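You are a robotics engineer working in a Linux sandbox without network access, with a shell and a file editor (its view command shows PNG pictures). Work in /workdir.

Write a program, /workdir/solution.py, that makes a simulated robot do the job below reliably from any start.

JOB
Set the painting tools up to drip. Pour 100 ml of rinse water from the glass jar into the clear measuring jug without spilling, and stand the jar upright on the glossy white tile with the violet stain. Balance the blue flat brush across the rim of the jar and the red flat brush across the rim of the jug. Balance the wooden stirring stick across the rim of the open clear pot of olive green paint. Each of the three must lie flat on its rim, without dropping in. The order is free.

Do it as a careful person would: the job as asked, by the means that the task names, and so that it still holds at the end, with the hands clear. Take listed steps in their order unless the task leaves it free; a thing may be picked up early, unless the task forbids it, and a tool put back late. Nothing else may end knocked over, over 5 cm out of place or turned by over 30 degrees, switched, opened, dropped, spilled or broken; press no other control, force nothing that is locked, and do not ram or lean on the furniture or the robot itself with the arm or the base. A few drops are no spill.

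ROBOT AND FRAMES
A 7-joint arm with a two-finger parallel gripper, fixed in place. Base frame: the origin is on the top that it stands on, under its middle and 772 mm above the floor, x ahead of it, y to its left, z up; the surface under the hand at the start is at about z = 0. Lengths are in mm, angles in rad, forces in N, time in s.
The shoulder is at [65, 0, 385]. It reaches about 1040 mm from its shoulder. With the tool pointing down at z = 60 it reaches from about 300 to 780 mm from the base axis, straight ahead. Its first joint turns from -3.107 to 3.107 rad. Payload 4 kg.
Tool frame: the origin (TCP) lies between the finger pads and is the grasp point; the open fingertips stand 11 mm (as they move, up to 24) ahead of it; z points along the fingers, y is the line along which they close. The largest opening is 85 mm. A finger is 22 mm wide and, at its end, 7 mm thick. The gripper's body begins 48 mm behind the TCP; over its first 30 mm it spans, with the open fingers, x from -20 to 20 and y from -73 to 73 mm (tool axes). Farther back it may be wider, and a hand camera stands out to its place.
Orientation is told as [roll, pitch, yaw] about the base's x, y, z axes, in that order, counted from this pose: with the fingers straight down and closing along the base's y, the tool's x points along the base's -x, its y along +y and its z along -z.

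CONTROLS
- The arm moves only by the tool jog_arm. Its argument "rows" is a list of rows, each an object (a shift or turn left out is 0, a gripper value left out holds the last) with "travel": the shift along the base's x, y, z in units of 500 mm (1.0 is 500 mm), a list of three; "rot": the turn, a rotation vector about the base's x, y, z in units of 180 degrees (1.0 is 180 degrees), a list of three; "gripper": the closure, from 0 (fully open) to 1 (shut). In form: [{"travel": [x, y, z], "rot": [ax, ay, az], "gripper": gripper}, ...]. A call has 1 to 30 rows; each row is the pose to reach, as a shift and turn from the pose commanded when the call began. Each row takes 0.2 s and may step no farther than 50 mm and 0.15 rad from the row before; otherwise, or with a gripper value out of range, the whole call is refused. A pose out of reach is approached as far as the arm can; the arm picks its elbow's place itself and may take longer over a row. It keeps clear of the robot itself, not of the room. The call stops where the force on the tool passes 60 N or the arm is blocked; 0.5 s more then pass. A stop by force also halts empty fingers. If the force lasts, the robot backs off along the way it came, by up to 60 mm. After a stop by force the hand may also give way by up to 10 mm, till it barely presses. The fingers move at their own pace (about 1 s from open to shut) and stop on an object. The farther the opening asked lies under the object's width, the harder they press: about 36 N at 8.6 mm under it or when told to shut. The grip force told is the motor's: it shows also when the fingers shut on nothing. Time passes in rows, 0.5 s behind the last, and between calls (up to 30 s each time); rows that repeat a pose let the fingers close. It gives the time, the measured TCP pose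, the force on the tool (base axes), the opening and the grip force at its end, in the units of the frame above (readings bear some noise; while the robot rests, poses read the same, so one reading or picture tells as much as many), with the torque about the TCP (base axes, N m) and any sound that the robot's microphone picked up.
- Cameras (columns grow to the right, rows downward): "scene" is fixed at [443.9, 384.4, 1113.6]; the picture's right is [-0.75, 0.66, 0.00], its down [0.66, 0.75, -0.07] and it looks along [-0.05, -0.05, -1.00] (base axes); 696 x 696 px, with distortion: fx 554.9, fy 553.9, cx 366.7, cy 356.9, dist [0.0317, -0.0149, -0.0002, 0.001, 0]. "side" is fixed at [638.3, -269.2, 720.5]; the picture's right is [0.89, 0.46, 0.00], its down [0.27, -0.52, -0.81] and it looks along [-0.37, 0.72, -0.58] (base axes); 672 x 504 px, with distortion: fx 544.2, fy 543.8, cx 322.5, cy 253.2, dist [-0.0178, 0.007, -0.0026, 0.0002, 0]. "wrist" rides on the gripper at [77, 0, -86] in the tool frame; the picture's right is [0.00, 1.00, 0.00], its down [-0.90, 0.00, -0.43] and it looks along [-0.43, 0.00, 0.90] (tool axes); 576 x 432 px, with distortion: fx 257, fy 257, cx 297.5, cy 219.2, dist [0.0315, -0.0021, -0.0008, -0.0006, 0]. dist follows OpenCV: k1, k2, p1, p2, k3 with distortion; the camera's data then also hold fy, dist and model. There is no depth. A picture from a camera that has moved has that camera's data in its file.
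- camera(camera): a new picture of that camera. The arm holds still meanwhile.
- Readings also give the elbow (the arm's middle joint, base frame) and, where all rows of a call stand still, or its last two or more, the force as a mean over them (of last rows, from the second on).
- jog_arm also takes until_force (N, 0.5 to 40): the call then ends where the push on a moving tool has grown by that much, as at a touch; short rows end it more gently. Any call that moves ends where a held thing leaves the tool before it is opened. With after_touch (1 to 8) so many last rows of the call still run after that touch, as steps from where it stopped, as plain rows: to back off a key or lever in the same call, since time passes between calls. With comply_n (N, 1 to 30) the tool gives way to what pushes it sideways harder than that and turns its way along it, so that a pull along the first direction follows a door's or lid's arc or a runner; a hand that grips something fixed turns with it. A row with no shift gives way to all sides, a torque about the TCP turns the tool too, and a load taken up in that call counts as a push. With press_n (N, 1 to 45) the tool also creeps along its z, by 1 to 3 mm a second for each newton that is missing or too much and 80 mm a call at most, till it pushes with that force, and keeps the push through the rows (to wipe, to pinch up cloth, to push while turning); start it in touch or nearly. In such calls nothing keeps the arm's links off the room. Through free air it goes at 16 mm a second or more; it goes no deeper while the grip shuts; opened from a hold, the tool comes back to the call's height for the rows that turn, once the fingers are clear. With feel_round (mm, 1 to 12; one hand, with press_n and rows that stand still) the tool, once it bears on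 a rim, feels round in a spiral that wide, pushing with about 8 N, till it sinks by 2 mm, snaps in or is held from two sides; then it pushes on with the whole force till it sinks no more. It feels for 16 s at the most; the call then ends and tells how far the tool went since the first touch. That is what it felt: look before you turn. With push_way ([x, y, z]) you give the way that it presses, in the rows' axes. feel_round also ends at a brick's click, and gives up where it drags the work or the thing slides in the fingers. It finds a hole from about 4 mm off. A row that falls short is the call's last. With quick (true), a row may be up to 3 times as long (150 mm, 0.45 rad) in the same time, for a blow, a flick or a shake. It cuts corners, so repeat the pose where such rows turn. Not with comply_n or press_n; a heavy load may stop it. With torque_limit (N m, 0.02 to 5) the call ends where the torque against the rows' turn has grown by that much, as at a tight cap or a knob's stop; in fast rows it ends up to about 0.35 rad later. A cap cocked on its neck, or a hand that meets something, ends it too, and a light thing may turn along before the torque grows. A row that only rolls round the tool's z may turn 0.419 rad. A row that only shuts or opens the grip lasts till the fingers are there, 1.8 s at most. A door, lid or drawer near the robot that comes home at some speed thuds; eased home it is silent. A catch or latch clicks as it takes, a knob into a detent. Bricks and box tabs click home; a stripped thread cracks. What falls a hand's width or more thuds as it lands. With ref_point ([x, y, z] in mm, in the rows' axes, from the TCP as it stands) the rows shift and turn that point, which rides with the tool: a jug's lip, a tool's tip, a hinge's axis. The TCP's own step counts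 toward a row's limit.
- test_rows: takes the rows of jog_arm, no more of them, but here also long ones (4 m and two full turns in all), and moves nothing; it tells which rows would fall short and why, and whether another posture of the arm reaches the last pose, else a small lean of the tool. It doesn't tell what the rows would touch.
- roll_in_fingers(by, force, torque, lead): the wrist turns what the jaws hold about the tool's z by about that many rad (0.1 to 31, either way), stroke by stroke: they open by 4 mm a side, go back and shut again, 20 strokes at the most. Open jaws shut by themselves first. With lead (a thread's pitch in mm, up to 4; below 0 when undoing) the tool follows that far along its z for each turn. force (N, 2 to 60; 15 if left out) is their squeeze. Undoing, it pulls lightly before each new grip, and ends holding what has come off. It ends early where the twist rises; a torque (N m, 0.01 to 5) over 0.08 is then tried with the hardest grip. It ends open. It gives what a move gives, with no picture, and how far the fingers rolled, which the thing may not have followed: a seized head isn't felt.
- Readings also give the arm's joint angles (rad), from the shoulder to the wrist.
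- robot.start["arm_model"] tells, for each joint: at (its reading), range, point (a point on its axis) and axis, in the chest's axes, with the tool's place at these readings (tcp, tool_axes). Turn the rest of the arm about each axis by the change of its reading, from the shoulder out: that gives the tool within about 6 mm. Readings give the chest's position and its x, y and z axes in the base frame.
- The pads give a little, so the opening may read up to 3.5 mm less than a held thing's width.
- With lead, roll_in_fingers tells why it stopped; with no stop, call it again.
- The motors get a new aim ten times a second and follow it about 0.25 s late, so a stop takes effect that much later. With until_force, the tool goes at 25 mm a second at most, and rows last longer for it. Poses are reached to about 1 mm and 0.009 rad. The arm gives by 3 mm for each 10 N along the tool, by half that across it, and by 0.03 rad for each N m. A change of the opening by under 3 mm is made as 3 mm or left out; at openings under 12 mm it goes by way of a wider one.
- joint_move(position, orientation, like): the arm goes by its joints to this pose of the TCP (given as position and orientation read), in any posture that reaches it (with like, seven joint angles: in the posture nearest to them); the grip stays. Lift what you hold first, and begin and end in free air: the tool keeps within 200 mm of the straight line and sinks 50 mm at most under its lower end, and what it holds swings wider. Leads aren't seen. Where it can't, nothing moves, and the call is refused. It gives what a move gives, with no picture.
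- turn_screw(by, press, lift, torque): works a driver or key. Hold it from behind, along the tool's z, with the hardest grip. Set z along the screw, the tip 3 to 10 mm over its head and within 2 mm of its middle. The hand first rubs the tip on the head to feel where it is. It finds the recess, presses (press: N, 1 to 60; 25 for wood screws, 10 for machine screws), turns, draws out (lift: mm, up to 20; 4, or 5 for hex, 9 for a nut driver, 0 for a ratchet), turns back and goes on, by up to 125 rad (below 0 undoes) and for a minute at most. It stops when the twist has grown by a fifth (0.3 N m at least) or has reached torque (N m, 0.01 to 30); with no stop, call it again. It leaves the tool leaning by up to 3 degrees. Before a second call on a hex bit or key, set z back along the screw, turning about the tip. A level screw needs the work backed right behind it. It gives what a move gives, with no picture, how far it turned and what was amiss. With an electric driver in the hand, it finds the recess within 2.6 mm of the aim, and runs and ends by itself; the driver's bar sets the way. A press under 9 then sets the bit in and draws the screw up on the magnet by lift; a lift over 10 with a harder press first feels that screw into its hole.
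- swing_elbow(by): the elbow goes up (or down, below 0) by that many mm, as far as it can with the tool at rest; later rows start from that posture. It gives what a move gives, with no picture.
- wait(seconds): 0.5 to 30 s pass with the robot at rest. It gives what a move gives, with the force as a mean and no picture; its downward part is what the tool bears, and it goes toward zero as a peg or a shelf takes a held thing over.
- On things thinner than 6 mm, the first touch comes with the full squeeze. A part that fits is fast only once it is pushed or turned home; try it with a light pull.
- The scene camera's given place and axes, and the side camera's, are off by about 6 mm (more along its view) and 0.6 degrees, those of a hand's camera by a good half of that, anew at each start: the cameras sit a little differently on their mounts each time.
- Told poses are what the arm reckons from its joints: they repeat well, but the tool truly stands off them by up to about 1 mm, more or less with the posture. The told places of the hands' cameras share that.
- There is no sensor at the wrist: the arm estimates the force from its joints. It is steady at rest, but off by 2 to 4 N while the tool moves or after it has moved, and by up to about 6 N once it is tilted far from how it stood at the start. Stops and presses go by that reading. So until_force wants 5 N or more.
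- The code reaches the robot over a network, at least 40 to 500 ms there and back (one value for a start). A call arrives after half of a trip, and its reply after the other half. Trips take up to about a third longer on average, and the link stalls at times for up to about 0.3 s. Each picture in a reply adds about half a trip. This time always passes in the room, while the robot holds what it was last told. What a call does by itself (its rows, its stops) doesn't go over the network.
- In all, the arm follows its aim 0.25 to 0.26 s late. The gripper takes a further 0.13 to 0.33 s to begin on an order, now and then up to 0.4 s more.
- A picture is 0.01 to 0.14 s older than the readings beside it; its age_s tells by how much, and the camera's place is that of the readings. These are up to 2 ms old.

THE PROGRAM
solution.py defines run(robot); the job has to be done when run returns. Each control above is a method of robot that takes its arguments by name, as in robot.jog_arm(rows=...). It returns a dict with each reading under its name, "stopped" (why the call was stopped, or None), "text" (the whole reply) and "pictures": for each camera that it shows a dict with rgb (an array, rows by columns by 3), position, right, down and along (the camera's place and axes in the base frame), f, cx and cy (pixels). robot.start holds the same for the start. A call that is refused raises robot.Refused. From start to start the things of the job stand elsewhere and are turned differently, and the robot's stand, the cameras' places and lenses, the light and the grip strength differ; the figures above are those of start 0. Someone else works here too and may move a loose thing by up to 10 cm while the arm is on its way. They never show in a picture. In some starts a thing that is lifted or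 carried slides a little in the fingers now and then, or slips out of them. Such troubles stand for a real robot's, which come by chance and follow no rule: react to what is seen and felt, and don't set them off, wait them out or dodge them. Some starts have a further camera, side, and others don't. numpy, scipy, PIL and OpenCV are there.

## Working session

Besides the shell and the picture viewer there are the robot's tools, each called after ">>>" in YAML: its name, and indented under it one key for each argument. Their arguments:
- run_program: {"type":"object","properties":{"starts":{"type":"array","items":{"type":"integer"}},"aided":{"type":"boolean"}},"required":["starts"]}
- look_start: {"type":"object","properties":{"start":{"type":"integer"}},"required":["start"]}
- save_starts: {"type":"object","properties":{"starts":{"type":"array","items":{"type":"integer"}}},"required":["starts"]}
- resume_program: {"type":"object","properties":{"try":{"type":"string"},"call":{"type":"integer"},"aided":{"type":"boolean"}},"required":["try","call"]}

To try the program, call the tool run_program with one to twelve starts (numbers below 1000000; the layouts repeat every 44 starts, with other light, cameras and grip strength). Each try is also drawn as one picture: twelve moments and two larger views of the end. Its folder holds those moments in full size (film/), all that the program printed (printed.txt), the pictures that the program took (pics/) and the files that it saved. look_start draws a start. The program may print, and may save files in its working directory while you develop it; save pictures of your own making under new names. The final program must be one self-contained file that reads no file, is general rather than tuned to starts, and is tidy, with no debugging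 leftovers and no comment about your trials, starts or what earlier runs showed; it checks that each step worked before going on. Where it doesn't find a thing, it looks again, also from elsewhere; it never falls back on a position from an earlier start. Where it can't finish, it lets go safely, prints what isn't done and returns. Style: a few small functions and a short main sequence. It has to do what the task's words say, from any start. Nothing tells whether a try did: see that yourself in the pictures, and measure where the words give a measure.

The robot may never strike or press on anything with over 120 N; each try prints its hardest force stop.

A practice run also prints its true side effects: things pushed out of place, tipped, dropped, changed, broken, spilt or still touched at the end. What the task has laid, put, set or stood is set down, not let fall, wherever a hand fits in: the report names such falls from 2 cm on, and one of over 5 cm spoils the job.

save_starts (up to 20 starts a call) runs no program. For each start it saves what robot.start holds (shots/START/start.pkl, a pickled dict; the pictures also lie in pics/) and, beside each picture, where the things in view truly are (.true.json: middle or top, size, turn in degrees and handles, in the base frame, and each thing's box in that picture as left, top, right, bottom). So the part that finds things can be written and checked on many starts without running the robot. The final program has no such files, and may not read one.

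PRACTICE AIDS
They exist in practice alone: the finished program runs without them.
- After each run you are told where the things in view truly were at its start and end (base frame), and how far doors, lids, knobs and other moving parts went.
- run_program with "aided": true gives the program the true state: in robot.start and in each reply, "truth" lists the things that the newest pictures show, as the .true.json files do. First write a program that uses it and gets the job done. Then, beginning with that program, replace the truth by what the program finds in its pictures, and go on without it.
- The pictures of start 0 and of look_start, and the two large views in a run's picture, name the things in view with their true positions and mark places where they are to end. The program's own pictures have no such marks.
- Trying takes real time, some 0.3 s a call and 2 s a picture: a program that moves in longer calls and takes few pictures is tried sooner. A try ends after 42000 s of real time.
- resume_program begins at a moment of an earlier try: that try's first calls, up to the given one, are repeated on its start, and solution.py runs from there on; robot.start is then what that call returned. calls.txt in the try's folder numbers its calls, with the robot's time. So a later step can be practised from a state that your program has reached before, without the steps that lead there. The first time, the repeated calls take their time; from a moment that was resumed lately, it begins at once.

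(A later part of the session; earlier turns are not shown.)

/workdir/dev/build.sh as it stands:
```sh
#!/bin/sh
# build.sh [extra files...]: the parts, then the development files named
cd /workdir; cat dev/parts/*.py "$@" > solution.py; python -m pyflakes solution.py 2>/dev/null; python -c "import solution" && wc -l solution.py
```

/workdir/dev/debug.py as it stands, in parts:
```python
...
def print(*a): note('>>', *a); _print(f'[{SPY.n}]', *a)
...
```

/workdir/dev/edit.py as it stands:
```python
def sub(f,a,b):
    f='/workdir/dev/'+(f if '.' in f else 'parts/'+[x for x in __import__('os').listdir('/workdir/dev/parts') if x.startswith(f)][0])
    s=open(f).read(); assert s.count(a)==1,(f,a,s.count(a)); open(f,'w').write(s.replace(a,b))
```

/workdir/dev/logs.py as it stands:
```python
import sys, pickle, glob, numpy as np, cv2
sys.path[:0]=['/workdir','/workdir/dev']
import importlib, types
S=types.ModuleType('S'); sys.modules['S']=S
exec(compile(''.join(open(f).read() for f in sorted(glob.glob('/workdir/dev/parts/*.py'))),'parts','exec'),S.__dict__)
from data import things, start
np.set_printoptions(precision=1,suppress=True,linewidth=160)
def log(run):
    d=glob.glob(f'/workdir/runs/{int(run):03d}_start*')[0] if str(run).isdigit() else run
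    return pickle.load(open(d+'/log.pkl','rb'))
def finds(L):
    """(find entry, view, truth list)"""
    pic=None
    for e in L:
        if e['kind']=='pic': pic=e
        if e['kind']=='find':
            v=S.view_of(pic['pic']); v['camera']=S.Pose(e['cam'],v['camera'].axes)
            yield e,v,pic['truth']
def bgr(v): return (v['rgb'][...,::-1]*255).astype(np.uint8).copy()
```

```bash
cd /workdir/runs; grep -H "close" 016_start1{10,24,19,23,12}/trace.txt 015_start{22,36,35}/trace.txt | cut -c1-150; grep -n "find jar\|find tile" 016_start110/trace.txt | cut -c1-120 | head -20
```

```text
016_start110/trace.txt:[75 134s] close jar gap 79.2 grip [-4.  0. 72.] az0 pitch35 roll0 q[ 1.1  1.2  0.4  1.7 -0.3 -0.5 -0.4]
016_start110/trace.txt:[133 238s] close blue gap 15.7 grip [-2.7 -4.2 23.7] az173 pitch34 roll10 q[ 1.4  1.4  0.5  1.5 -0.2 -0.5 -0.3]
016_start110/trace.txt:[185 303s] close stick gap 17.9 grip [-0.  -0.2 23.3] az14 pitch90 roll-0 q[ 1.1  1.1 -0.1  1.3  0.1  0.7  1.2]
016_start110/trace.txt:[225 360s] close red gap 13.7 grip [ 9.9  4.9 27.1] az-148 pitch72 roll-10 q[ 1.   1.3 -0.   0.9 -0.1  0.7 -0.2]
016_start124/trace.txt:[73 149s] close jar gap 79.6 grip [-4.  0. 72.] az0 pitch35 roll0 q[-0.4  1.5 -1.   1.9 -0.4 -0.   2. ]
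016_start124/trace.txt:[131 255s] close blue gap 13.3 grip [28.5 -0.6 22.5] az-180 pitch35 roll0 q[ 1.3  1.3  0.3  1.6 -0.3 -0.6 -0.2]
016_start124/trace.txt:[212 362s] close stick gap 18.0 grip [ 0.6 -0.9 23.5] az-166 pitch90 roll-0 q[ 1.3  1.1  0.   1.5 -0.1  0.6  1.1]
016_start124/trace.txt:[252 422s] close red gap 13.6 grip [10.1  4.7 27.5] az-148 pitch72 roll-10 q[ 1.1  1.3  0.   0.8 -0.1  0.7 -0.2]
016_start119/trace.txt:[72 160s] close jar gap 79.2 grip [-4.  0. 72.] az0 pitch35 roll0 q[-0.5  1.6 -1.   2.  -0.8 -0.2  2.6]
016_start119/trace.txt:[200 368s] close stick gap 18.0 grip [ 0.3 -0.1 23.5] az4 pitch90 roll-0 q[ 1.1  1.1 -0.1  1.2  0.1  0.8  0.6]
016_start119/trace.txt:[240 425s] close red gap 13.6 grip [10.9  4.5 27.4] az-148 pitch72 roll-10 q[ 1.   1.3 -0.1  0.8 -0.1  0.7 -0.3]
016_start123/trace.txt:[77 163s] close jar gap 77.6 grip [-4.  0. 72.] az0 pitch35 roll0 q[-0.5  1.3  0.5  1.5  0.3  1.1 -2.5]
016_start123/trace.txt:[135 270s] close blue gap 14.4 grip [20.1 -0.5 26. ] az0 pitch75 roll0 q[-1.6  0.9 -0.   2.2 -0.1 -0.2  0.1]
016_start123/trace.txt:[187 340s] close stick gap 18.1 grip [ 4.8  0.8 26.1] az-0 pitch75 roll0 q[-1.5  1.2  0.1  1.2  0.2  0.7 -1.4]
016_start112/trace.txt:[73 165s] close jar gap 79.6 grip [-4.  0. 72.] az0 pitch35 roll0 q[-0.5  1.5 -1.   1.9 -0.8 -0.   2.5]
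016_start112/trace.txt:[131 273s] close blue gap 12.9 grip [22.  -0.1 23.9] az180 pitch50 roll-0 q[ 1.1  1.2  0.2  1.6 -0.1 -0.3 -0.2]
016_start112/trace.txt:[183 345s] close stick gap 17.9 grip [ 0.2  0.3 23. ] az-169 pitch90 roll-0 q[ 1.1  1.1 -0.1  1.5  0.2  0.6  1. ]
016_start112/trace.txt:[223 405s] close red gap 13.6 grip [10.3  4.3 26.7] az-148 pitch72 roll-10 q[ 1.   1.2 -0.   1.2 -0.1  0.5 -0.1]
015_start22/trace.txt:[75 136s] close jar gap 79.5 grip [-4.  0. 72.] az0 pitch35 roll0 q[ 1.2  1.2  0.6  1.7 -0.2 -0.5 -0.6]
015_start22/trace.txt:[161 278s] close blue gap 15.7 grip [-2.5 -3.9 27.2] az173 pitch34 roll10 q[ 1.4  1.4  0.5  1.5 -0.2 -0.5 -0.3]
015_start22/trace.txt:[213 344s] close stick gap 18.0 grip [ 0.7  0.4 23.5] az-171 pitch90 roll-0 q[ 1.1  1.1 -0.1  1.3  0.1  0.7  1.2]
015_start22/trace.txt:[253 397s] close red gap 11.9 grip [11.   9.1 32.2] az-129 pitch65 roll-20 q[ 0.8  1.3 -0.2  1.  -0.2  0.6  0. ]
015_start36/trace.txt:[73 156s] close jar gap 79.2 grip [-4.  0. 72.] az0 pitch35 roll0 q[-0.4  1.5 -1.   1.9 -0.4 -0.   2.1]
015_start36/trace.txt:[171 341s] close blue gap 14.1 grip [10.3 -0.3 26.7] az180 pitch75 roll0 q[ 1.1  1.3  0.1  0.8  0.   0.8 -0.2]
015_start36/trace.txt:[223 413s] close stick gap 17.9 grip [ 0.2  0.6 23.4] az-180 pitch90 roll0 q[ 1.2  1.1  0.   1.2 -0.   0.8  1.2]
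015_start36/trace.txt:[263 472s] close red gap 11.5 grip [10.2  9.8 31.6] az-129 pitch65 roll-20 q[ 0.9  1.3 -0.1  0.9 -0.3  0.6 -0. ]
015_start35/trace.txt:[72 145s] close jar gap 77.7 grip [-4.  0. 72.] az0 pitch35 roll0 q[-0.4  1.3  0.6  1.5  0.1  1.1 -2.3]
015_start35/trace.txt:[130 244s] close blue gap 14.7 grip [20.2 -0.1 26.6] az-0 pitch75 roll0 q[-1.6  0.9 -0.   2.2 -0.1 -0.2  0.1]
015_start35/trace.txt:[182 308s] close stick gap 18.1 grip [-4.7 -0.6 25.7] az180 pitch75 roll0 q[-1.5  1.2  0.1  1.2  0.2  0.7 -1.4]
015_start35/trace.txt:[240 426s] close red gap 12.0 grip [22.2  8.9 31.5] az-158 pitch46 roll-20 q[-1.6  1.4 -0.3  0.9  0.5  1.6  2.7]
015_start35/trace.txt:[261 469s] close red gap 12.8 grip [24.8 -0.  25.1] az-180 pitch42 roll-0 q[-1.4  1.6  0.8  0.7 -0.6  1.9 -2.9]
1:[15 20s] find jar 1.47 sight 60 [609.2 466.2   0. ] h52 off 3
2:[20 28s] find jar 1.47 sight 130 [613.2 470.2   0. ] h52 off 6
3:[25 36s] find jar 1.46 sight 130 [609.2 466.2   0. ] h52 off 0
4:[30 45s] find jar 1.39 sight 130 [610.2 462.2   0. ] h52 off 4
11:[60 116s] find tile 2.56 sight 60 [814.2 640.2   0. ] h24 off 4
13:[66 121s] find jar 1.43 sight 130 [614.2 466.2   0. ] h52 off 6
15:[72 127s] find jar 1.26 in_place 110 [611.2 464.2   0. ] h52 off 4
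25:[98 178s] find tile 2.57 sight 130 [814.2 640.2   0. ] h24 off 0
30:[115 212s] find jar 1.09 sight 130 [786.9 618.    8. ] h40 off 7
31:[117 213s] find tile 1.56 sight 130 [813.2 641.2   0. ] h24 off 1
38:[139 244s] find jar 0.99 sight 130 [790.9 621.    8. ] h40 off 5
40:[145 249s] find jar 0.37 in_place 110 [796.9 680.    8. ] h40 off 59
41:[151 256s] find jar 0.97 sight 130 [790.9 621.    8. ] h40 off 0
43:[157 263s] find jar 0.35 in_place 110 [796.9 680.    8. ] h40 off 59
46:[169 278s] find jar 0.79 sight 130 [786.9 618.    8. ] h40 off 5
71:[254 401s] find jar 0.71 sight 130 [791.9 623.    8. ] h40 off 7
72:[259 405s] find jar 0.67 sight 130 [789.9 622.    8. ] h40 off 5
73:[261 407s] find tile 1.37 sight 130 [813.2 642.2   0. ] h24 off 1
75:[268 413s] find jar 0.80 sight 130 [786.9 618.    8. ] h40 off 5
```

```bash
cd /workdir/dev; python - <<'E'
from edit import sub
sub('6',"(lean / 8) ** 2","abs(lean / 9) ** 3")
E
timeout 560 python t_plan3.py 0 1 13 20 22 35 37; cd ..; dev/build.sh dev/debug.py; cp -r dev/parts /tmp/parts_bak_3; python -c "
for l in (1,7,8,20,35,22,31,36,27,13,37,29): print(l+132,end=' ')"
```

```text
 0 views 14 [19, 12] | blue  69 p60/  0 lay  6 v15 | stick  58 p90/  0 lay 24 v22 | red  29 p69/-15 lay 17 v22
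 1 views  7 [12, 12] | blue 135 p75/  0 lay 14 v10 | stick  63 p90/  0 lay 24 v22 | red  13 p49/-10 lay  3 v 7
13 views  6 [17, 11] | blue  39 p42/  0 lay  3 v 7 | stick  70 p90/  0 lay 24 v20 | red   6 p69/-15 lay 13 v17
20 views  6 [10, 16] | blue 125 p75/  0 lay 11 v20 | stick  41 p90/  0 lay 24 v27 | red  17 p45/-10 lay  3 v 4
22 views  6 [19, 10] | blue   2 p34/ 10 lay  1 v 5 | stick  40 p90/  0 lay 24 v22 | red  27 p72/-10 lay 24 v29
35 views  6 [10, 19] | blue 128 p75/  0 lay 10 v20 | stick  50 p75/  0 lay 13 v21 | red   8 p45/-10 lay  3 v 4
37 views  9 [21, 11] | blue  68 p50/  0 lay  5 v11 | stick  53 p90/  0 lay 24 v25 | red   3 p69/-15 lay 21 v26
1024 solution.py
133 139 140 152 167 154 163 168 159 145 169 161 
```

>>> run_program:
  starts: [133,139,140,152,167,154,163,168,159,145,169,161]

```text
start 133: the program ran to its end; ended at 569 s after 300 calls; force stops 0; side effects: none; picture: runs/017_start133/film.png
truly, at the start (base frame, mm): rinse jar middle [406.0, 470.0, 50.0], turned -85.0 degrees; measuring jug middle [562.0, 804.0, 73.0], turned 86.0 degrees; mixing tile middle [95.0, 286.0, 4.0], turned -140.0 degrees; flat brush middle [314.0, 262.0, 8.0], turned 48.0 degrees; stirring stick middle [509.0, 354.0, 2.0], turned -45.0 degrees; pot of olive paint middle [322.0, 591.0, 27.0], turned 133.0 degrees; flat brush middle [357.0, 233.0, 8.0], turned 43.0 degrees; spin painter lid middle [541.0, 10.0, 165.0], turned to -0.0 degrees (shut 0.0, open 98.0); speed dial middle [339.0, 85.0, 81.0], turned to 0.0 degrees (shut 0.0, open 120.0); pouring medium pump middle [756.0, 194.0, 200.0], slid to -0.0 (shut 0.0, open 13.0); spin platter middle [541.0, 11.0, 91.0], turned to -0.0 degrees (shut 0.0, open 360.0)
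truly, at the end (base frame, mm): rinse jar middle [92.0, 284.0, 58.0], turned 20.0 degrees; measuring jug middle [562.0, 804.0, 73.0], turned 86.0 degrees; mixing tile middle [95.0, 286.0, 4.0], turned -140.0 degrees; flat brush middle [80.0, 279.0, 115.0], turned 16.0 degrees; stirring stick middle [323.0, 591.0, 56.0], turned -60.0 degrees; pot of olive paint middle [322.0, 591.0, 27.0], turned 133.0 degrees; flat brush middle [564.0, 792.0, 151.0], turned -135.0 degrees; canvas middle [732.0, 612.0, 9.0], turned -133.0 degrees; canvas middle [604.0, 484.0, 9.0], turned -138.0 degrees
truly, parts that move: spin painter lid turns from 0 (shut) to 98 (open) degrees: -0 at the start, -0 to -0 on the way, -0 at the end; speed dial turns from 0 (shut) to 120 (open) degrees: 0 at the start, 0 to 0 on the way, 0 at the end; pouring medium pump slides from 0 (shut) to 13 (open) mm: -0 at the start, -0 to -0 on the way, -0 at the end; spin platter turns from 0 (shut) to 360 (open) degrees: -0 at the start, -0 to -0 on the way, -0 at the end; dial turns from 0 (shut) to 355 (open) degrees: 0 at the start, 0 to 0 on the way, 0 at the end; drying cabinet door turns from 0 (shut) to 115 (open) degrees: 0 at the start, 0 to 0 on the way, 0 at the end
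[109] poured 102 ml
[300] done
[300] real 2128 s, cpu 76 s

start 139: the program ran to its end; ended at 506 s after 300 calls; force stops 0; side effects: none; picture: runs/017_start139/film.png
truly, at the start (base frame, mm): rinse jar middle [416.0, 602.0, 50.0], turned 151.0 degrees; measuring jug middle [622.0, 681.0, 73.0], turned 30.0 degrees; mixing tile middle [146.0, 323.0, 4.0], turned -154.0 degrees; flat brush middle [314.0, 191.0, 8.0], turned 48.0 degrees; stirring stick middle [509.0, 283.0, 2.0], turned -45.0 degrees; pot of olive paint middle [375.0, 453.0, 27.0], turned -34.0 degrees; flat brush middle [357.0, 162.0, 8.0], turned 43.0 degrees; spin painter lid middle [541.0, -60.0, 165.0], turned to -0.0 degrees (shut 0.0, open 98.0); speed dial middle [339.0, 15.0, 81.0], turned to 0.0 degrees (shut 0.0, open 120.0); pouring medium pump middle [756.0, 123.0, 200.0], slid to -0.0 (shut 0.0, open 13.0); heat switch middle [284.0, -171.0, 279.0], turned to 8.0 degrees (shut 8.0, open -8.0)
truly, at the end (base frame, mm): rinse jar middle [143.0, 322.0, 58.0], turned -118.0 degrees; measuring jug middle [622.0, 681.0, 73.0], turned 30.0 degrees; mixing tile middle [146.0, 323.0, 4.0], turned -154.0 degrees; flat brush middle [130.0, 318.0, 115.0], turned 15.0 degrees; stirring stick middle [375.0, 451.0, 56.0], turned -45.0 degrees; pot of olive paint middle [375.0, 453.0, 27.0], turned -34.0 degrees; flat brush middle [614.0, 676.0, 152.0], turned -149.0 degrees; canvas middle [732.0, 541.0, 9.0], turned -133.0 degrees; canvas middle [604.0, 414.0, 9.0], turned -138.0 degrees; pot of red paint middle [831.0, 442.0, 27.0], turned -143.0 degrees; pot of yellow paint middle [778.0, 375.0, 27.0], turned -143.0 degrees; pot of pink paint middle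 [714.0, 318.0, 27.0], turned -143.0 degrees
truly, parts that move: spin painter lid turns from 0 (shut) to 98 (open) degrees: -0 at the start, -0 to -0 on the way, -0 at the end; speed dial turns from 0 (shut) to 120 (open) degrees: 0 at the start, 0 to 0 on the way, 0 at the end; pouring medium pump slides from 0 (shut) to 13 (open) mm: -0 at the start, -0 to -0 on the way, -0 at the end; heat switch turns from 8 (shut) to -8 (open) degrees: 8 at the start, 8 to 8 on the way, 8 at the end; spin platter turns from 0 (shut) to 360 (open) degrees: -0 at the start, -0 to -0 on the way, -0 at the end
[109] poured 96 ml
[300] done
[300] real 1863 s, cpu 76 s

start 140: the program ran to its end; ended at 520 s after 293 calls; force stops 0; side effects: none; picture: runs/017_start140/film.png
truly, at the start (base frame, mm): rinse jar middle [238.0, 470.0, 50.0], turned 48.0 degrees; measuring jug middle [612.0, 672.0, 73.0], turned 57.0 degrees; mixing tile middle [155.0, 302.0, 4.0], turned 153.0 degrees; flat brush middle [314.0, 191.0, 8.0], turned 48.0 degrees; stirring stick middle [509.0, 283.0, 2.0], turned -45.0 degrees; pot of olive paint middle [531.0, 535.0, 27.0], turned 126.0 degrees; flat brush middle [357.0, 162.0, 8.0], turned 43.0 degrees
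truly, at the end (base frame, mm): rinse jar middle [150.0, 301.0, 58.0], turned 67.0 degrees; measuring jug middle [612.0, 672.0, 73.0], turned 57.0 degrees; mixing tile middle [155.0, 302.0, 4.0], turned 153.0 degrees; flat brush middle [138.0, 298.0, 115.0], turned 14.0 degrees; stirring stick middle [531.0, 536.0, 56.0], turned 15.0 degrees; pot of olive paint middle [531.0, 535.0, 27.0], turned 126.0 degrees; flat brush middle [608.0, 663.0, 151.0], turned -165.0 degrees; canvas middle [732.0, 541.0, 9.0], turned -133.0 degrees; canvas middle [605.0, 414.0, 9.0], turned -138.0 degrees; pot of red paint middle [831.0, 442.0, 27.0], turned -143.0 degrees; pot of yellow paint middle [778.0, 375.0, 27.0], turned -143.0 degrees; pot of pink paint middle [714.0, 318.0, 27.0], turned -143.0 degrees
truly, parts that move: speed dial turns from 0 (shut) to 120 (open) degrees: 0 at the start, 0 to 0 on the way, 0 at the end; heat switch turns from 8 (shut) to -8 (open) degrees: 8 at the start, 8 to 8 on the way, 8 at the end; pouring medium pump slides from 0 (shut) to 13 (open) mm: -0 at the start, -0 to -0 on the way, -0 at the end; spin painter lid turns from 0 (shut) to 98 (open) degrees: -0 at the start, -0 to -0 on the way, -0 at the end; spin platter turns from 0 (shut) to 360 (open) degrees: -0 at the start, -0 to -0 on the way, -0 at the end
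[102] poured 101 ml
[293] done
[293] real 6161 s, cpu 79 s

start 152: the program ran to its end; ended at 631 s after 336 calls; force stops 0; side effects: timer tipped; timer on the floor; dryer was pushed out of place; timer was pushed out of place; picture: runs/017_start152/film.png
truly, at the start (base frame, mm): rinse jar middle [671.0, 199.0, 50.0], turned -159.0 degrees; measuring jug middle [969.0, 121.0, 73.0], turned -172.0 degrees; mixing tile middle [281.0, 119.0, 4.0], turned 21.0 degrees; flat brush middle [407.0, -37.0, 8.0], turned 3.0 degrees; stirring stick middle [732.0, 56.0, 2.0], turned 165.0 degrees; pot of olive paint middle [541.0, 40.0, 27.0], turned -179.0 degrees; flat brush middle [417.0, -88.0, 8.0], turned -2.0 degrees; spin painter lid middle [390.0, -376.0, 165.0], turned to -0.0 degrees (shut 0.0, open 98.0); speed dial middle [300.0, -180.0, 81.0], turned to 0.0 degrees (shut 0.0, open 120.0); heat switch middle [130.0, -272.0, 279.0], turned to 8.0 degrees (shut 8.0, open -8.0); pouring medium pump middle [672.0, -398.0, 200.0], slid to -0.0 (shut 0.0, open 13.0); spin platter middle [390.0, -375.0, 91.0], turned to -0.0 degrees (shut 0.0, open 360.0); mixing cup middle [610.0, -250.0, 27.0], turned 180.0 degrees; spin painter middle [390.0, -344.0, 80.0], turned 180.0 degrees
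truly, at the end (base frame, mm): rinse jar middle [282.0, 119.0, 58.0], turned 121.0 degrees; measuring jug middle [969.0, 121.0, 73.0], turned -172.0 degrees; mixing tile middle [281.0, 119.0, 4.0], turned 21.0 degrees; flat brush middle [268.0, 122.0, 115.0], turned -16.0 degrees; stirring stick middle [541.0, 41.0, 56.0], turned 150.0 degrees; pot of olive paint middle [541.0, 40.0, 27.0], turned -179.0 degrees; flat brush middle [992.0, 124.0, 151.0], turned -179.0 degrees; canvas middle [950.0, -85.0, 9.0], turned -178.0 degrees; canvas middle [770.0, -85.0, 9.0], turned 177.0 degrees; pot of red paint middle [950.0, -225.0, 27.0], turned 172.0 degrees
truly, parts that move: spin painter lid turns from 0 (shut) to 98 (open) degrees: -0 at the start, -0 to -0 on the way, -0 at the end; speed dial turns from 0 (shut) to 120 (open) degrees: 0 at the start, 0 to 0 on the way, 0 at the end; heat switch turns from 8 (shut) to -8 (open) degrees: 8 at the start, 8 to 8 on the way, 8 at the end; pouring medium pump slides from 0 (shut) to 13 (open) mm: -0 at the start, -0 to -0 on the way, -0 at the end; spin platter turns from 0 (shut) to 360 (open) degrees: -0 at the start, -0 to -0 on the way, -0 at the end; drying cabinet door turns from 0 (shut) to 115 (open) degrees: 0 at the start, 0 to 0 on the way, 0 at the end
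[123] poured 98 ml
[336] done
[336] real 2094 s, cpu 79 s

start 167: the program ran to its end; ended at 526 s after 311 calls; force stops 0; side effects: none; picture: runs/017_start167/film.png
truly, at the start (base frame, mm): rinse jar middle [195.0, -380.0, 50.0], turned -44.0 degrees; measuring jug middle [226.0, -927.0, 73.0], turned 177.0 degrees; mixing tile middle [226.0, -176.0, 4.0], turned -170.0 degrees; flat brush middle [63.0, -407.0, 8.0], turned -87.0 degrees; stirring stick middle [-16.0, -622.0, 2.0], turned -163.0 degrees; pot of olive paint middle [309.0, -666.0, 27.0], turned 58.0 degrees; flat brush middle [12.0, -417.0, 8.0], turned -92.0 degrees
truly, at the end (base frame, mm): rinse jar middle [224.0, -178.0, 58.0], turned -20.0 degrees; measuring jug middle [226.0, -927.0, 73.0], turned 177.0 degrees; mixing tile middle [226.0, -176.0, 4.0], turned -170.0 degrees; flat brush middle [234.0, -179.0, 115.0], turned 178.0 degrees; stirring stick middle [309.0, -665.0, 56.0], turned -105.0 degrees; pot of olive paint middle [309.0, -666.0, 27.0], turned 58.0 degrees; flat brush middle [239.0, -933.0, 151.0], turned 90.0 degrees; canvas middle [15.0, -770.0, 9.0], turned 87.0 degrees; canvas middle [15.0, -950.0, 9.0], turned 92.0 degrees
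truly, parts that move: speed dial turns from 0 (shut) to 120 (open) degrees: 0 at the start, 0 to 0 on the way, 0 at the end; heat switch turns from 8 (shut) to -8 (open) degrees: 8 at the start, 8 to 8 on the way, 8 at the end; spin painter lid turns from 0 (shut) to 98 (open) degrees: -0 at the start, -0 to -0 on the way, -0 at the end; spin platter turns from 0 (shut) to 360 (open) degrees: -0 at the start, -0 to -0 on the way, -0 at the end; pouring medium pump slides from 0 (shut) to 13 (open) mm: -0 at the start, -0 to -0 on the way, -0 at the end; dial turns from 0 (shut) to 355 (open) degrees: 0 at the start, 0 to 0 on the way, 0 at the end; drying cabinet door turns from 0 (shut) to 115 (open) degrees: 0 at the start, 0 to 0 on the way, 0 at the end
[118] poured 100 ml
[311] done
[311] real 1984 s, cpu 77 s

start 154: the program ran to its end; ended at 435 s after 284 calls; force stops 0; side effects: none; picture: runs/017_start154/film.png
truly, at the start (base frame, mm): rinse jar middle [615.0, 464.0, 50.0], turned -151.0 degrees; measuring jug middle [419.0, 283.0, 73.0], turned -146.0 degrees; mixing tile middle [815.0, 642.0, 4.0], turned 114.0 degrees; flat brush middle [499.0, 622.0, 8.0], turned -132.0 degrees; stirring stick middle [304.0, 530.0, 2.0], turned 135.0 degrees; pot of olive paint middle [410.0, 491.0, 27.0], turned 139.0 degrees; flat brush middle [456.0, 651.0, 8.0], turned -137.0 degrees
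truly, at the end (base frame, mm): rinse jar middle [795.0, 627.0, 58.0], turned -136.0 degrees; measuring jug middle [419.0, 283.0, 73.0], turned -146.0 degrees; mixing tile middle [815.0, 642.0, 4.0], turned 114.0 degrees; flat brush middle [499.0, 623.0, 8.0], turned -131.0 degrees; stirring stick middle [410.0, 491.0, 56.0], turned 135.0 degrees; pot of olive paint middle [409.0, 491.0, 27.0], turned 139.0 degrees; flat brush middle [433.0, 295.0, 151.0], turned -105.0 degrees; canvas middle [209.0, 399.0, 9.0], turned 42.0 degrees; canvas middle [81.0, 272.0, 9.0], turned 47.0 degrees
truly, parts that move: speed dial turns from 0 (shut) to 120 (open) degrees: 0 at the start, 0 to 0 on the way, 0 at the end; pouring medium pump slides from 0 (shut) to 13 (open) mm: -0 at the start, -0 to -0 on the way, -0 at the end; spin painter lid turns from 0 (shut) to 98 (open) degrees: -0 at the start, -0 to -0 on the way, -0 at the end; spin platter turns from 0 (shut) to 360 (open) degrees: -0 at the start, -0 to -0 on the way, -0 at the end; heat switch turns from 8 (shut) to -8 (open) degrees: 8 at the start, 8 to 8 on the way, 8 at the end
[101] poured 99 ml
[149] balance: the arm finds no free way
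[156] balance: the arm finds no free way
[163] balance: the arm finds no free way
[284] not done: the blue brush across the jar
[284] real 5172 s, cpu 80 s

start 163: the program ran to its end; ended at 577 s after 300 calls; force stops 0; side effects: none; picture: runs/017_start163/film.png
truly, at the start (base frame, mm): rinse jar middle [464.0, 314.0, 50.0], turned 48.0 degrees; measuring jug middle [317.0, 199.0, 73.0], turned -39.0 degrees; mixing tile middle [753.0, 694.0, 4.0], turned 33.0 degrees; flat brush middle [464.0, 657.0, 8.0], turned -132.0 degrees; stirring stick middle [322.0, 540.0, 2.0], turned 104.0 degrees; pot of olive paint middle [393.0, 417.0, 27.0], turned -166.0 degrees; flat brush middle [420.0, 687.0, 8.0], turned -137.0 degrees; canvas middle [173.0, 435.0, 9.0], turned 42.0 degrees
truly, at the end (base frame, mm): rinse jar middle [734.0, 674.0, 58.0], turned 10.0 degrees; measuring jug middle [317.0, 199.0, 73.0], turned -39.0 degrees; mixing tile middle [753.0, 694.0, 4.0], turned 33.0 degrees; flat brush middle [741.0, 681.0, 115.0], turned -136.0 degrees; stirring stick middle [392.0, 418.0, 56.0], turned 105.0 degrees; pot of olive paint middle [393.0, 417.0, 27.0], turned -166.0 degrees; flat brush middle [305.0, 215.0, 152.0], turned -76.0 degrees; canvas middle [173.0, 435.0, 9.0], turned 42.0 degrees; canvas middle [46.0, 308.0, 9.0], turned 47.0 degrees
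truly, parts that move: pouring medium pump slides from 0 (shut) to 13 (open) mm: -0 at the start, -0 to -0 on the way, -0 at the end; speed dial turns from 0 (shut) to 120 (open) degrees: 0 at the start, 0 to 0 on the way, 0 at the end; spin painter lid turns from 0 (shut) to 98 (open) degrees: -0 at the start, -0 to -0 on the way, -0 at the end; spin platter turns from 0 (shut) to 360 (open) degrees: -0 at the start, -0 to -0 on the way, -0 at the end; heat switch turns from 8 (shut) to -8 (open) degrees: 8 at the start, 8 to 8 on the way, 8 at the end
[103] poured 96 ml
[300] done
[300] real 6125 s, cpu 80 s

start 168: the program ran to its end; ended at 479 s after 318 calls; force stops 0; side effects: none; picture: runs/017_start168/film.png
truly, at the start (base frame, mm): rinse jar middle [491.0, 359.0, 50.0], turned -9.0 degrees; measuring jug middle [294.0, 191.0, 73.0], turned -129.0 degrees; mixing tile middle [704.0, 754.0, 4.0], turned -8.0 degrees; flat brush middle [464.0, 657.0, 8.0], turned -132.0 degrees; stirring stick middle [269.0, 566.0, 2.0], turned 135.0 degrees; pot of olive paint middle [383.0, 483.0, 27.0], turned 129.0 degrees; flat brush middle [421.0, 687.0, 8.0], turned -137.0 degrees; pouring medium pump middle [21.0, 725.0, 200.0], slid to -0.0 (shut 0.0, open 13.0)
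truly, at the end (base frame, mm): rinse jar middle [686.0, 735.0, 58.0], turned -45.0 degrees; measuring jug middle [294.0, 191.0, 73.0], turned -129.0 degrees; mixing tile middle [704.0, 754.0, 4.0], turned -8.0 degrees; flat brush middle [696.0, 743.0, 115.0], turned -135.0 degrees; stirring stick middle [383.0, 483.0, 56.0], turned 135.0 degrees; pot of olive paint middle [383.0, 483.0, 27.0], turned 129.0 degrees; flat brush middle [301.0, 206.0, 151.0], turned -31.0 degrees; canvas middle [173.0, 435.0, 9.0], turned 42.0 degrees; canvas middle [46.0, 308.0, 9.0], turned 47.0 degrees
truly, parts that move: pouring medium pump slides from 0 (shut) to 13 (open) mm: -0 at the start, -0 to -0 on the way, -0 at the end; speed dial turns from 0 (shut) to 120 (open) degrees: 0 at the start, 0 to 0 on the way, 0 at the end; spin painter lid turns from 0 (shut) to 98 (open) degrees: -0 at the start, -0 to -0 on the way, -0 at the end; spin platter turns from 0 (shut) to 360 (open) degrees: -0 at the start, -0 to -0 on the way, -0 at the end; heat switch turns from 8 (shut) to -8 (open) degrees: 8 at the start, 8 to 8 on the way, 8 at the end; drying cabinet door turns from 0 (shut) to 115 (open) degrees: 0 at the start, 0 to 0 on the way, 0 at the end; dial turns from 0 (shut) to 355 (open) degrees: 0 at the start, 0 to 0 on the way, 0 at the end
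[102] poured 97 ml
[318] done
[318] real 5666 s, cpu 84 s

start 159: the program ran to its end; ended at 641 s after 356 calls; force stops 0; side effects: none; picture: runs/017_start159/film.png
truly, at the start (base frame, mm): rinse jar middle [480.0, 426.0, 50.0], turned 126.0 degrees; measuring jug middle [247.0, 171.0, 73.0], turned -157.0 degrees; mixing tile middle [731.0, 685.0, 4.0], turned 72.0 degrees; flat brush middle [464.0, 657.0, 8.0], turned -132.0 degrees; stirring stick middle [376.0, 389.0, 2.0], turned 133.0 degrees; pot of olive paint middle [400.0, 491.0, 27.0], turned -58.0 degrees; flat brush middle [421.0, 687.0, 8.0], turned -137.0 degrees; pouring medium pump middle [21.0, 725.0, 200.0], slid to -0.0 (shut 0.0, open 13.0); canvas middle [173.0, 435.0, 9.0], turned 42.0 degrees; pot of pink paint middle [64.0, 530.0, 27.0], turned 37.0 degrees; mixing cup middle [120.0, 594.0, 27.0], turned 45.0 degrees; pot of yellow paint middle [0.0, 474.0, 27.0], turned 37.0 degrees; canvas middle [46.0, 308.0, 9.0], turned 47.0 degrees; pot lid middle [-53.0, 548.0, 50.0], turned 45.0 degrees
truly, at the end (base frame, mm): rinse jar middle [714.0, 668.0, 58.0], turned 81.0 degrees; measuring jug middle [247.0, 171.0, 73.0], turned -157.0 degrees; mixing tile middle [731.0, 685.0, 4.0], turned 72.0 degrees; flat brush middle [722.0, 676.0, 115.0], turned -135.0 degrees; stirring stick middle [402.0, 492.0, 56.0], turned 135.0 degrees; pot of olive paint middle [400.0, 491.0, 27.0], turned -58.0 degrees; flat brush middle [255.0, 180.0, 151.0], turned -16.0 degrees; canvas middle [46.0, 308.0, 9.0], turned 47.0 degrees; canvas middle [173.0, 435.0, 9.0], turned 42.0 degrees
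truly, parts that move: pouring medium pump slides from 0 (shut) to 13 (open) mm: -0 at the start, -0 to -0 on the way, -0 at the end; speed dial turns from 0 (shut) to 120 (open) degrees: 0 at the start, 0 to 0 on the way, 0 at the end; spin painter lid turns from 0 (shut) to 98 (open) degrees: -0 at the start, -0 to -0 on the way, -0 at the end; spin platter turns from 0 (shut) to 360 (open) degrees: -0 at the start, -0 to -0 on the way, -0 at the end; heat switch turns from 8 (shut) to -8 (open) degrees: 8 at the start, 8 to 8 on the way, 8 at the end
[117] poured 99 ml
[317] balance: the arm finds no free way
[326] balance: the arm finds no free way
[335] balance: the arm finds no free way
[356] not done: the blue brush across the jar
[356] real 7144 s, cpu 86 s

start 145: the program ran to its end; ended at 552 s after 321 calls; force stops 0; side effects: none; picture: runs/017_start145/film.png
truly, at the start (base frame, mm): rinse jar middle [497.0, 378.0, 50.0], turned -101.0 degrees; measuring jug middle [265.0, 177.0, 73.0], turned 23.0 degrees; mixing tile middle [686.0, 739.0, 4.0], turned -164.0 degrees; flat brush middle [464.0, 657.0, 8.0], turned -132.0 degrees; stirring stick middle [358.0, 482.0, 2.0], turned -33.0 degrees; pot of olive paint middle [552.0, 489.0, 27.0], turned -110.0 degrees; flat brush middle [421.0, 687.0, 8.0], turned -137.0 degrees
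truly, at the end (base frame, mm): rinse jar middle [671.0, 721.0, 58.0], turned -138.0 degrees; measuring jug middle [265.0, 177.0, 73.0], turned 23.0 degrees; mixing tile middle [686.0, 739.0, 4.0], turned -164.0 degrees; flat brush middle [680.0, 727.0, 115.0], turned -136.0 degrees; stirring stick middle [552.0, 490.0, 56.0], turned 15.0 degrees; pot of olive paint middle [552.0, 489.0, 27.0], turned -110.0 degrees; flat brush middle [244.0, 174.0, 152.0], turned -15.0 degrees; canvas middle [46.0, 308.0, 9.0], turned 47.0 degrees; canvas middle [173.0, 435.0, 9.0], turned 42.0 degrees; pot of red paint middle [-53.0, 407.0, 27.0], turned 37.0 degrees; pot of yellow paint middle [0.0, 474.0, 27.0], turned 37.0 degrees
truly, parts that move: speed dial turns from 0 (shut) to 120 (open) degrees: 0 at the start, 0 to 0 on the way, 0 at the end; pouring medium pump slides from 0 (shut) to 13 (open) mm: -0 at the start, -0 to -0 on the way, -0 at the end; spin painter lid turns from 0 (shut) to 98 (open) degrees: -0 at the start, -0 to -0 on the way, -0 at the end; spin platter turns from 0 (shut) to 360 (open) degrees: -0 at the start, -0 to -0 on the way, -0 at the end; drying cabinet door turns from 0 (shut) to 115 (open) degrees: 0 at the start, 0 to 0 on the way, 0 at the end
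[113] pour: the rim of the jar or the edge of its water cannot be seen
[120] poured 98 ml
[321] done
[321] real 2154 s, cpu 84 s

start 169: the program ran to its end; ended at 491 s after 300 calls; force stops 0; side effects: none; picture: runs/017_start169/film.png
truly, at the start (base frame, mm): rinse jar middle [550.0, 372.0, 50.0], turned 88.0 degrees; measuring jug middle [352.0, 221.0, 73.0], turned 101.0 degrees; mixing tile middle [716.0, 573.0, 4.0], turned -63.0 degrees; flat brush middle [499.0, 622.0, 8.0], turned -132.0 degrees; stirring stick middle [304.0, 530.0, 2.0], turned 135.0 degrees; pot of olive paint middle [390.0, 411.0, 27.0], turned -154.0 degrees; flat brush middle [456.0, 651.0, 8.0], turned -137.0 degrees; pouring medium pump middle [57.0, 690.0, 200.0], slid to -0.0 (shut 0.0, open 13.0); pot of pink paint middle [99.0, 495.0, 27.0], turned 37.0 degrees; canvas middle [209.0, 399.0, 9.0], turned 42.0 degrees; pot of yellow paint middle [35.0, 438.0, 27.0], turned 37.0 degrees; pot lid middle [-18.0, 513.0, 50.0], turned 45.0 degrees; mixing cup middle [156.0, 559.0, 27.0], turned 45.0 degrees; pot of red paint middle [-18.0, 371.0, 27.0], turned 37.0 degrees; canvas middle [81.0, 272.0, 9.0], turned 47.0 degrees; pot of white paint middle [-18.0, 513.0, 27.0], turned 45.0 degrees
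truly, at the end (base frame, mm): rinse jar middle [715.0, 575.0, 58.0], turned 62.0 degrees; measuring jug middle [352.0, 221.0, 73.0], turned 101.0 degrees; mixing tile middle [716.0, 573.0, 4.0], turned -63.0 degrees; flat brush middle [726.0, 581.0, 115.0], turned -150.0 degrees; stirring stick middle [390.0, 412.0, 56.0], turned 135.0 degrees; pot of olive paint middle [390.0, 411.0, 27.0], turned -154.0 degrees; flat brush middle [359.0, 213.0, 152.0], turned -121.0 degrees; canvas middle [209.0, 399.0, 9.0], turned 42.0 degrees; canvas middle [81.0, 272.0, 9.0], turned 47.0 degrees; pot of pink paint middle [99.0, 495.0, 27.0], turned 37.0 degrees; pot of yellow paint middle [35.0, 438.0, 27.0], turned 37.0 degrees
truly, parts that move: pouring medium pump slides from 0 (shut) to 13 (open) mm: -0 at the start, -0 to -0 on the way, -0 at the end; speed dial turns from 0 (shut) to 120 (open) degrees: 0 at the start, 0 to 0 on the way, 0 at the end; spin painter lid turns from 0 (shut) to 98 (open) degrees: -0 at the start, -0 to -0 on the way, -0 at the end; spin platter turns from 0 (shut) to 360 (open) degrees: -0 at the start, -0 to -0 on the way, -0 at the end; heat switch turns from 8 (shut) to -8 (open) degrees: 8 at the start, 8 to 8 on the way, 8 at the end
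[103] poured 96 ml
[300] done
[300] real 5939 s, cpu 81 s

start 161: the program ran to its end; ended at 498 s after 334 calls; force stops 0; side effects: none; picture: runs/017_start161/film.png
truly, at the start (base frame, mm): rinse jar middle [641.0, 526.0, 50.0], turned -50.0 degrees; measuring jug middle [302.0, 152.0, 73.0], turned 126.0 degrees; mixing tile middle [768.0, 639.0, 4.0], turned -56.0 degrees; flat brush middle [464.0, 587.0, 8.0], turned -132.0 degrees; stirring stick middle [288.0, 479.0, 2.0], turned -64.0 degrees; pot of olive paint middle [430.0, 298.0, 27.0], turned 58.0 degrees; flat brush middle [421.0, 616.0, 8.0], turned -137.0 degrees
truly, at the end (base frame, mm): rinse jar middle [752.0, 633.0, 58.0], turned -50.0 degrees; measuring jug middle [302.0, 152.0, 73.0], turned 126.0 degrees; mixing tile middle [768.0, 639.0, 4.0], turned -56.0 degrees; flat brush middle [760.0, 639.0, 115.0], turned -135.0 degrees; stirring stick middle [430.0, 298.0, 56.0], turned -60.0 degrees; pot of olive paint middle [430.0, 298.0, 27.0], turned 58.0 degrees; flat brush middle [305.0, 145.0, 152.0], turned -31.0 degrees; canvas middle [173.0, 364.0, 9.0], turned 42.0 degrees; canvas middle [46.0, 237.0, 9.0], turned 47.0 degrees
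truly, parts that move: speed dial turns from 0 (shut) to 120 (open) degrees: 0 at the start, 0 to 0 on the way, 0 at the end; heat switch turns from 8 (shut) to -8 (open) degrees: 8 at the start, 8 to 8 on the way, 8 at the end; pouring medium pump slides from 0 (shut) to 13 (open) mm: -0 at the start, -0 to -0 on the way, -0 at the end; spin painter lid turns from 0 (shut) to 98 (open) degrees: -0 at the start, -0 to -0 on the way, -0 at the end; spin platter turns from 0 (shut) to 360 (open) degrees: -0 at the start, -0 to -0 on the way, -0 at the end; dial turns from 0 (shut) to 355 (open) degrees: 0 at the start, 0 to 0 on the way, 0 at the end; drying cabinet door turns from 0 (shut) to 115 (open) degrees: 0 at the start, 0 to 0 on the way, 0 at the end
[106] poured 96 ml
[334] done
[334] real 5809 s, cpu 86 s
```

```bash
cd /workdir; cat runs/017_start152/trace.txt | cut -c1-170 | grep -v "find" | head -60; head -c 600 runs/017_start152/calls.txt
```

```text
[35 55s] calibrate [ 1.6  3.4 -0.3]
[93 200s] enter jar -> [669.  200.4  72. ] az-12 pitch35 roll0 q[ 0.8  0.9  0.2  2.  -1.1 -0.7  0.2]
[99 209s] close jar gap 79.6 grip [-4.  0. 72.] az0 pitch35 roll0 q[ 0.7  1.1  0.1  1.8 -0.9 -0.8  0.1]
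[104 216s] gauge water 217.9 grip [-4.4  0.3 72.2] az0 pitch35 roll0 exact pitch 35.00 roll 0.00
[113 233s] enter jug -> [989.  102.2 238.7] az0 pitch28 roll36 q[-0.2  1.4 -1.1  0.9 -0.9 -0.6  2.6]
[116 235s] has_slid False
[117 243s] pour_once amount 100.0 water 217.9 end 71.4
   [119] swing_elbow stopped None [829.2, 103.3, 250.4] [0.4, -1.0, -5.1]
[123 254s] gauge water 120.2 grip [-4.6 -0.  72.1] az0 pitch35 roll-0 exact pitch 35.00 roll -0.00
>> poured 98 ml
[129 266s] enter tile -> [282.  124.1  80.1] az-92 pitch35 roll-0 q[ 1.8  1.7  1.5  1.8 -0.7  1.5 -1.6]
   [131] jog_arm stopped stopped in row 11: the force on the tool chan [281.9, 123.9, 80.8] [1.5, 0.9, -2.0]
[131 272s] lower touch True at 14.7 over goal, F [1.5, 0.9, -2.0]
[152 302s] enter blue -> [419.3 -35.9  25.5] az-177 pitch75 roll0 q[ 0.2  0.8  0.4  1.9 -0.3  0.8 -2.7]
   [157] jog_arm stopped stopped in row 9: the force on the tool chang [419.7, -36.3, 25.7] [-0.2, 0.9, 2.9]
[157 309s] lower touch True at 14.2 over goal, F [-0.2, 0.9, 2.9]
[159 311s] close blue gap 14.0 grip [10.8 -0.4 25.7] az-180 pitch75 roll0 q[ 0.1  1.   0.3  1.9 -0.3  0.6 -2.7]
   REFUSED joint_move it found no way there; nothing moved
[171 337s] enter jar -> [279.6 117.4 133.7] az165 pitch75 roll0 q[-0.2  0.5 -0.7  2.2  0.2  0.7  2.2]
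[183 347s] enter jar -> [279.6 117.4 133.7] az165 pitch75 roll0 q[-0.2  0.5 -0.7  2.2  0.2  0.7  2.2]
[188 354s] lower touch False at 0.0 over goal, F [0.1, 0.3, 1.1]
[209 394s] enter stick -> [733.9  56.5  23.5] az-15 pitch90 roll0 q[ 0.1  1.2  0.1  0.8 -0.1  1.2 -0.3]
   [214] jog_arm stopped stopped in row 10: the force on the tool chan [733.8, 56.6, 23.4] [-0.5, 0.6, 2.6]
[214 402s] lower touch True at 13.9 over goal, F [-0.5, 0.6, 2.6]
[216 404s] close stick gap 18.0 grip [-0.1  0.  23.4] az18 pitch90 roll-0 q[ 0.1  1.3  0.1  0.8 -0.1  1.  -0.3]
[226 417s] enter pot -> [541.8  40.6  77.4] az-12 pitch90 roll-0 q[ 0.1  0.7  0.1  1.7 -0.1  0.7 -0.5]
[231 423s] lower touch False at 0.0 over goal, F [-0.3, 0.2, 1.7]
[253 475s] enter red -> [441.7 -83.8  24.7] az-170 pitch49 roll-10 q[-0.3  1.1 -0.5  1.3  0.5  1.5  2.8]
[267 521s] enter red -> [508.4 -85.9  24.2] az-172 pitch45 roll-10 q[-0.3  1.3 -0.6  0.8  0.6  1.9  2.8]
   [272] jog_arm stopped stopped in row 7: the force on the tool chang [508.9, -85.7, 27.7] [0.7, 0.2, 2.9]
[272 528s] lower touch True at 17.5 over goal, F [0.7, 0.2, 2.9]
[274 530s] close red gap 12.8 grip [23.9  4.5 26.5] az-170 pitch45 roll-10 q[-0.2  1.5 -0.5  0.8  0.6  1.8  2.9]
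   REFUSED joint_move it found no way there; nothing moved
[286 553s] enter jug -> [965.  119.  171.5] az10 pitch45 roll-10 q[ 0.1  1.2 -0.   0.6 -0.1  0.5 -0.1]
[291 562s] lower touch False at 0.0 over goal, F [0.0, 0.2, -0.6]
>> done
>> real 2094 s, cpu 79 s
1 1.3 s jog_arm
2 1.4 s camera
3 10.3 s joint_move
4 10.4 s test_rows
5 11.3 s jog_arm
6 12.4 s wait
7 12.5 s camera
8 19.0 s joint_move
9 19.2 s test_rows
10 20.0 s jog_arm
11 21.1 s wait
12 21.2 s camera
13 22.5 s test_rows
14 22.6 s test_rows
15 24.8 s jog_arm
16 25.9 s wait
17 26.1 s camera
18 27.3 s jog_arm
19 33.1 s joint_move
20 33.2 s test_rows
21 34.2 s jog_arm
22 35.3 s wait
23 35.4 s camera
24 37.3 s jog_arm
25 43.2 s joint_move
26 43.4 s test_rows
27 44.4 s jog_arm
28 45.5 s wait
29 45.6 s camera
30 47.4 s jog_arm
31 53.1 s joint_move
32 53.3 s test_rows
33 54.3 s jog_arm
34 55.4 s
```

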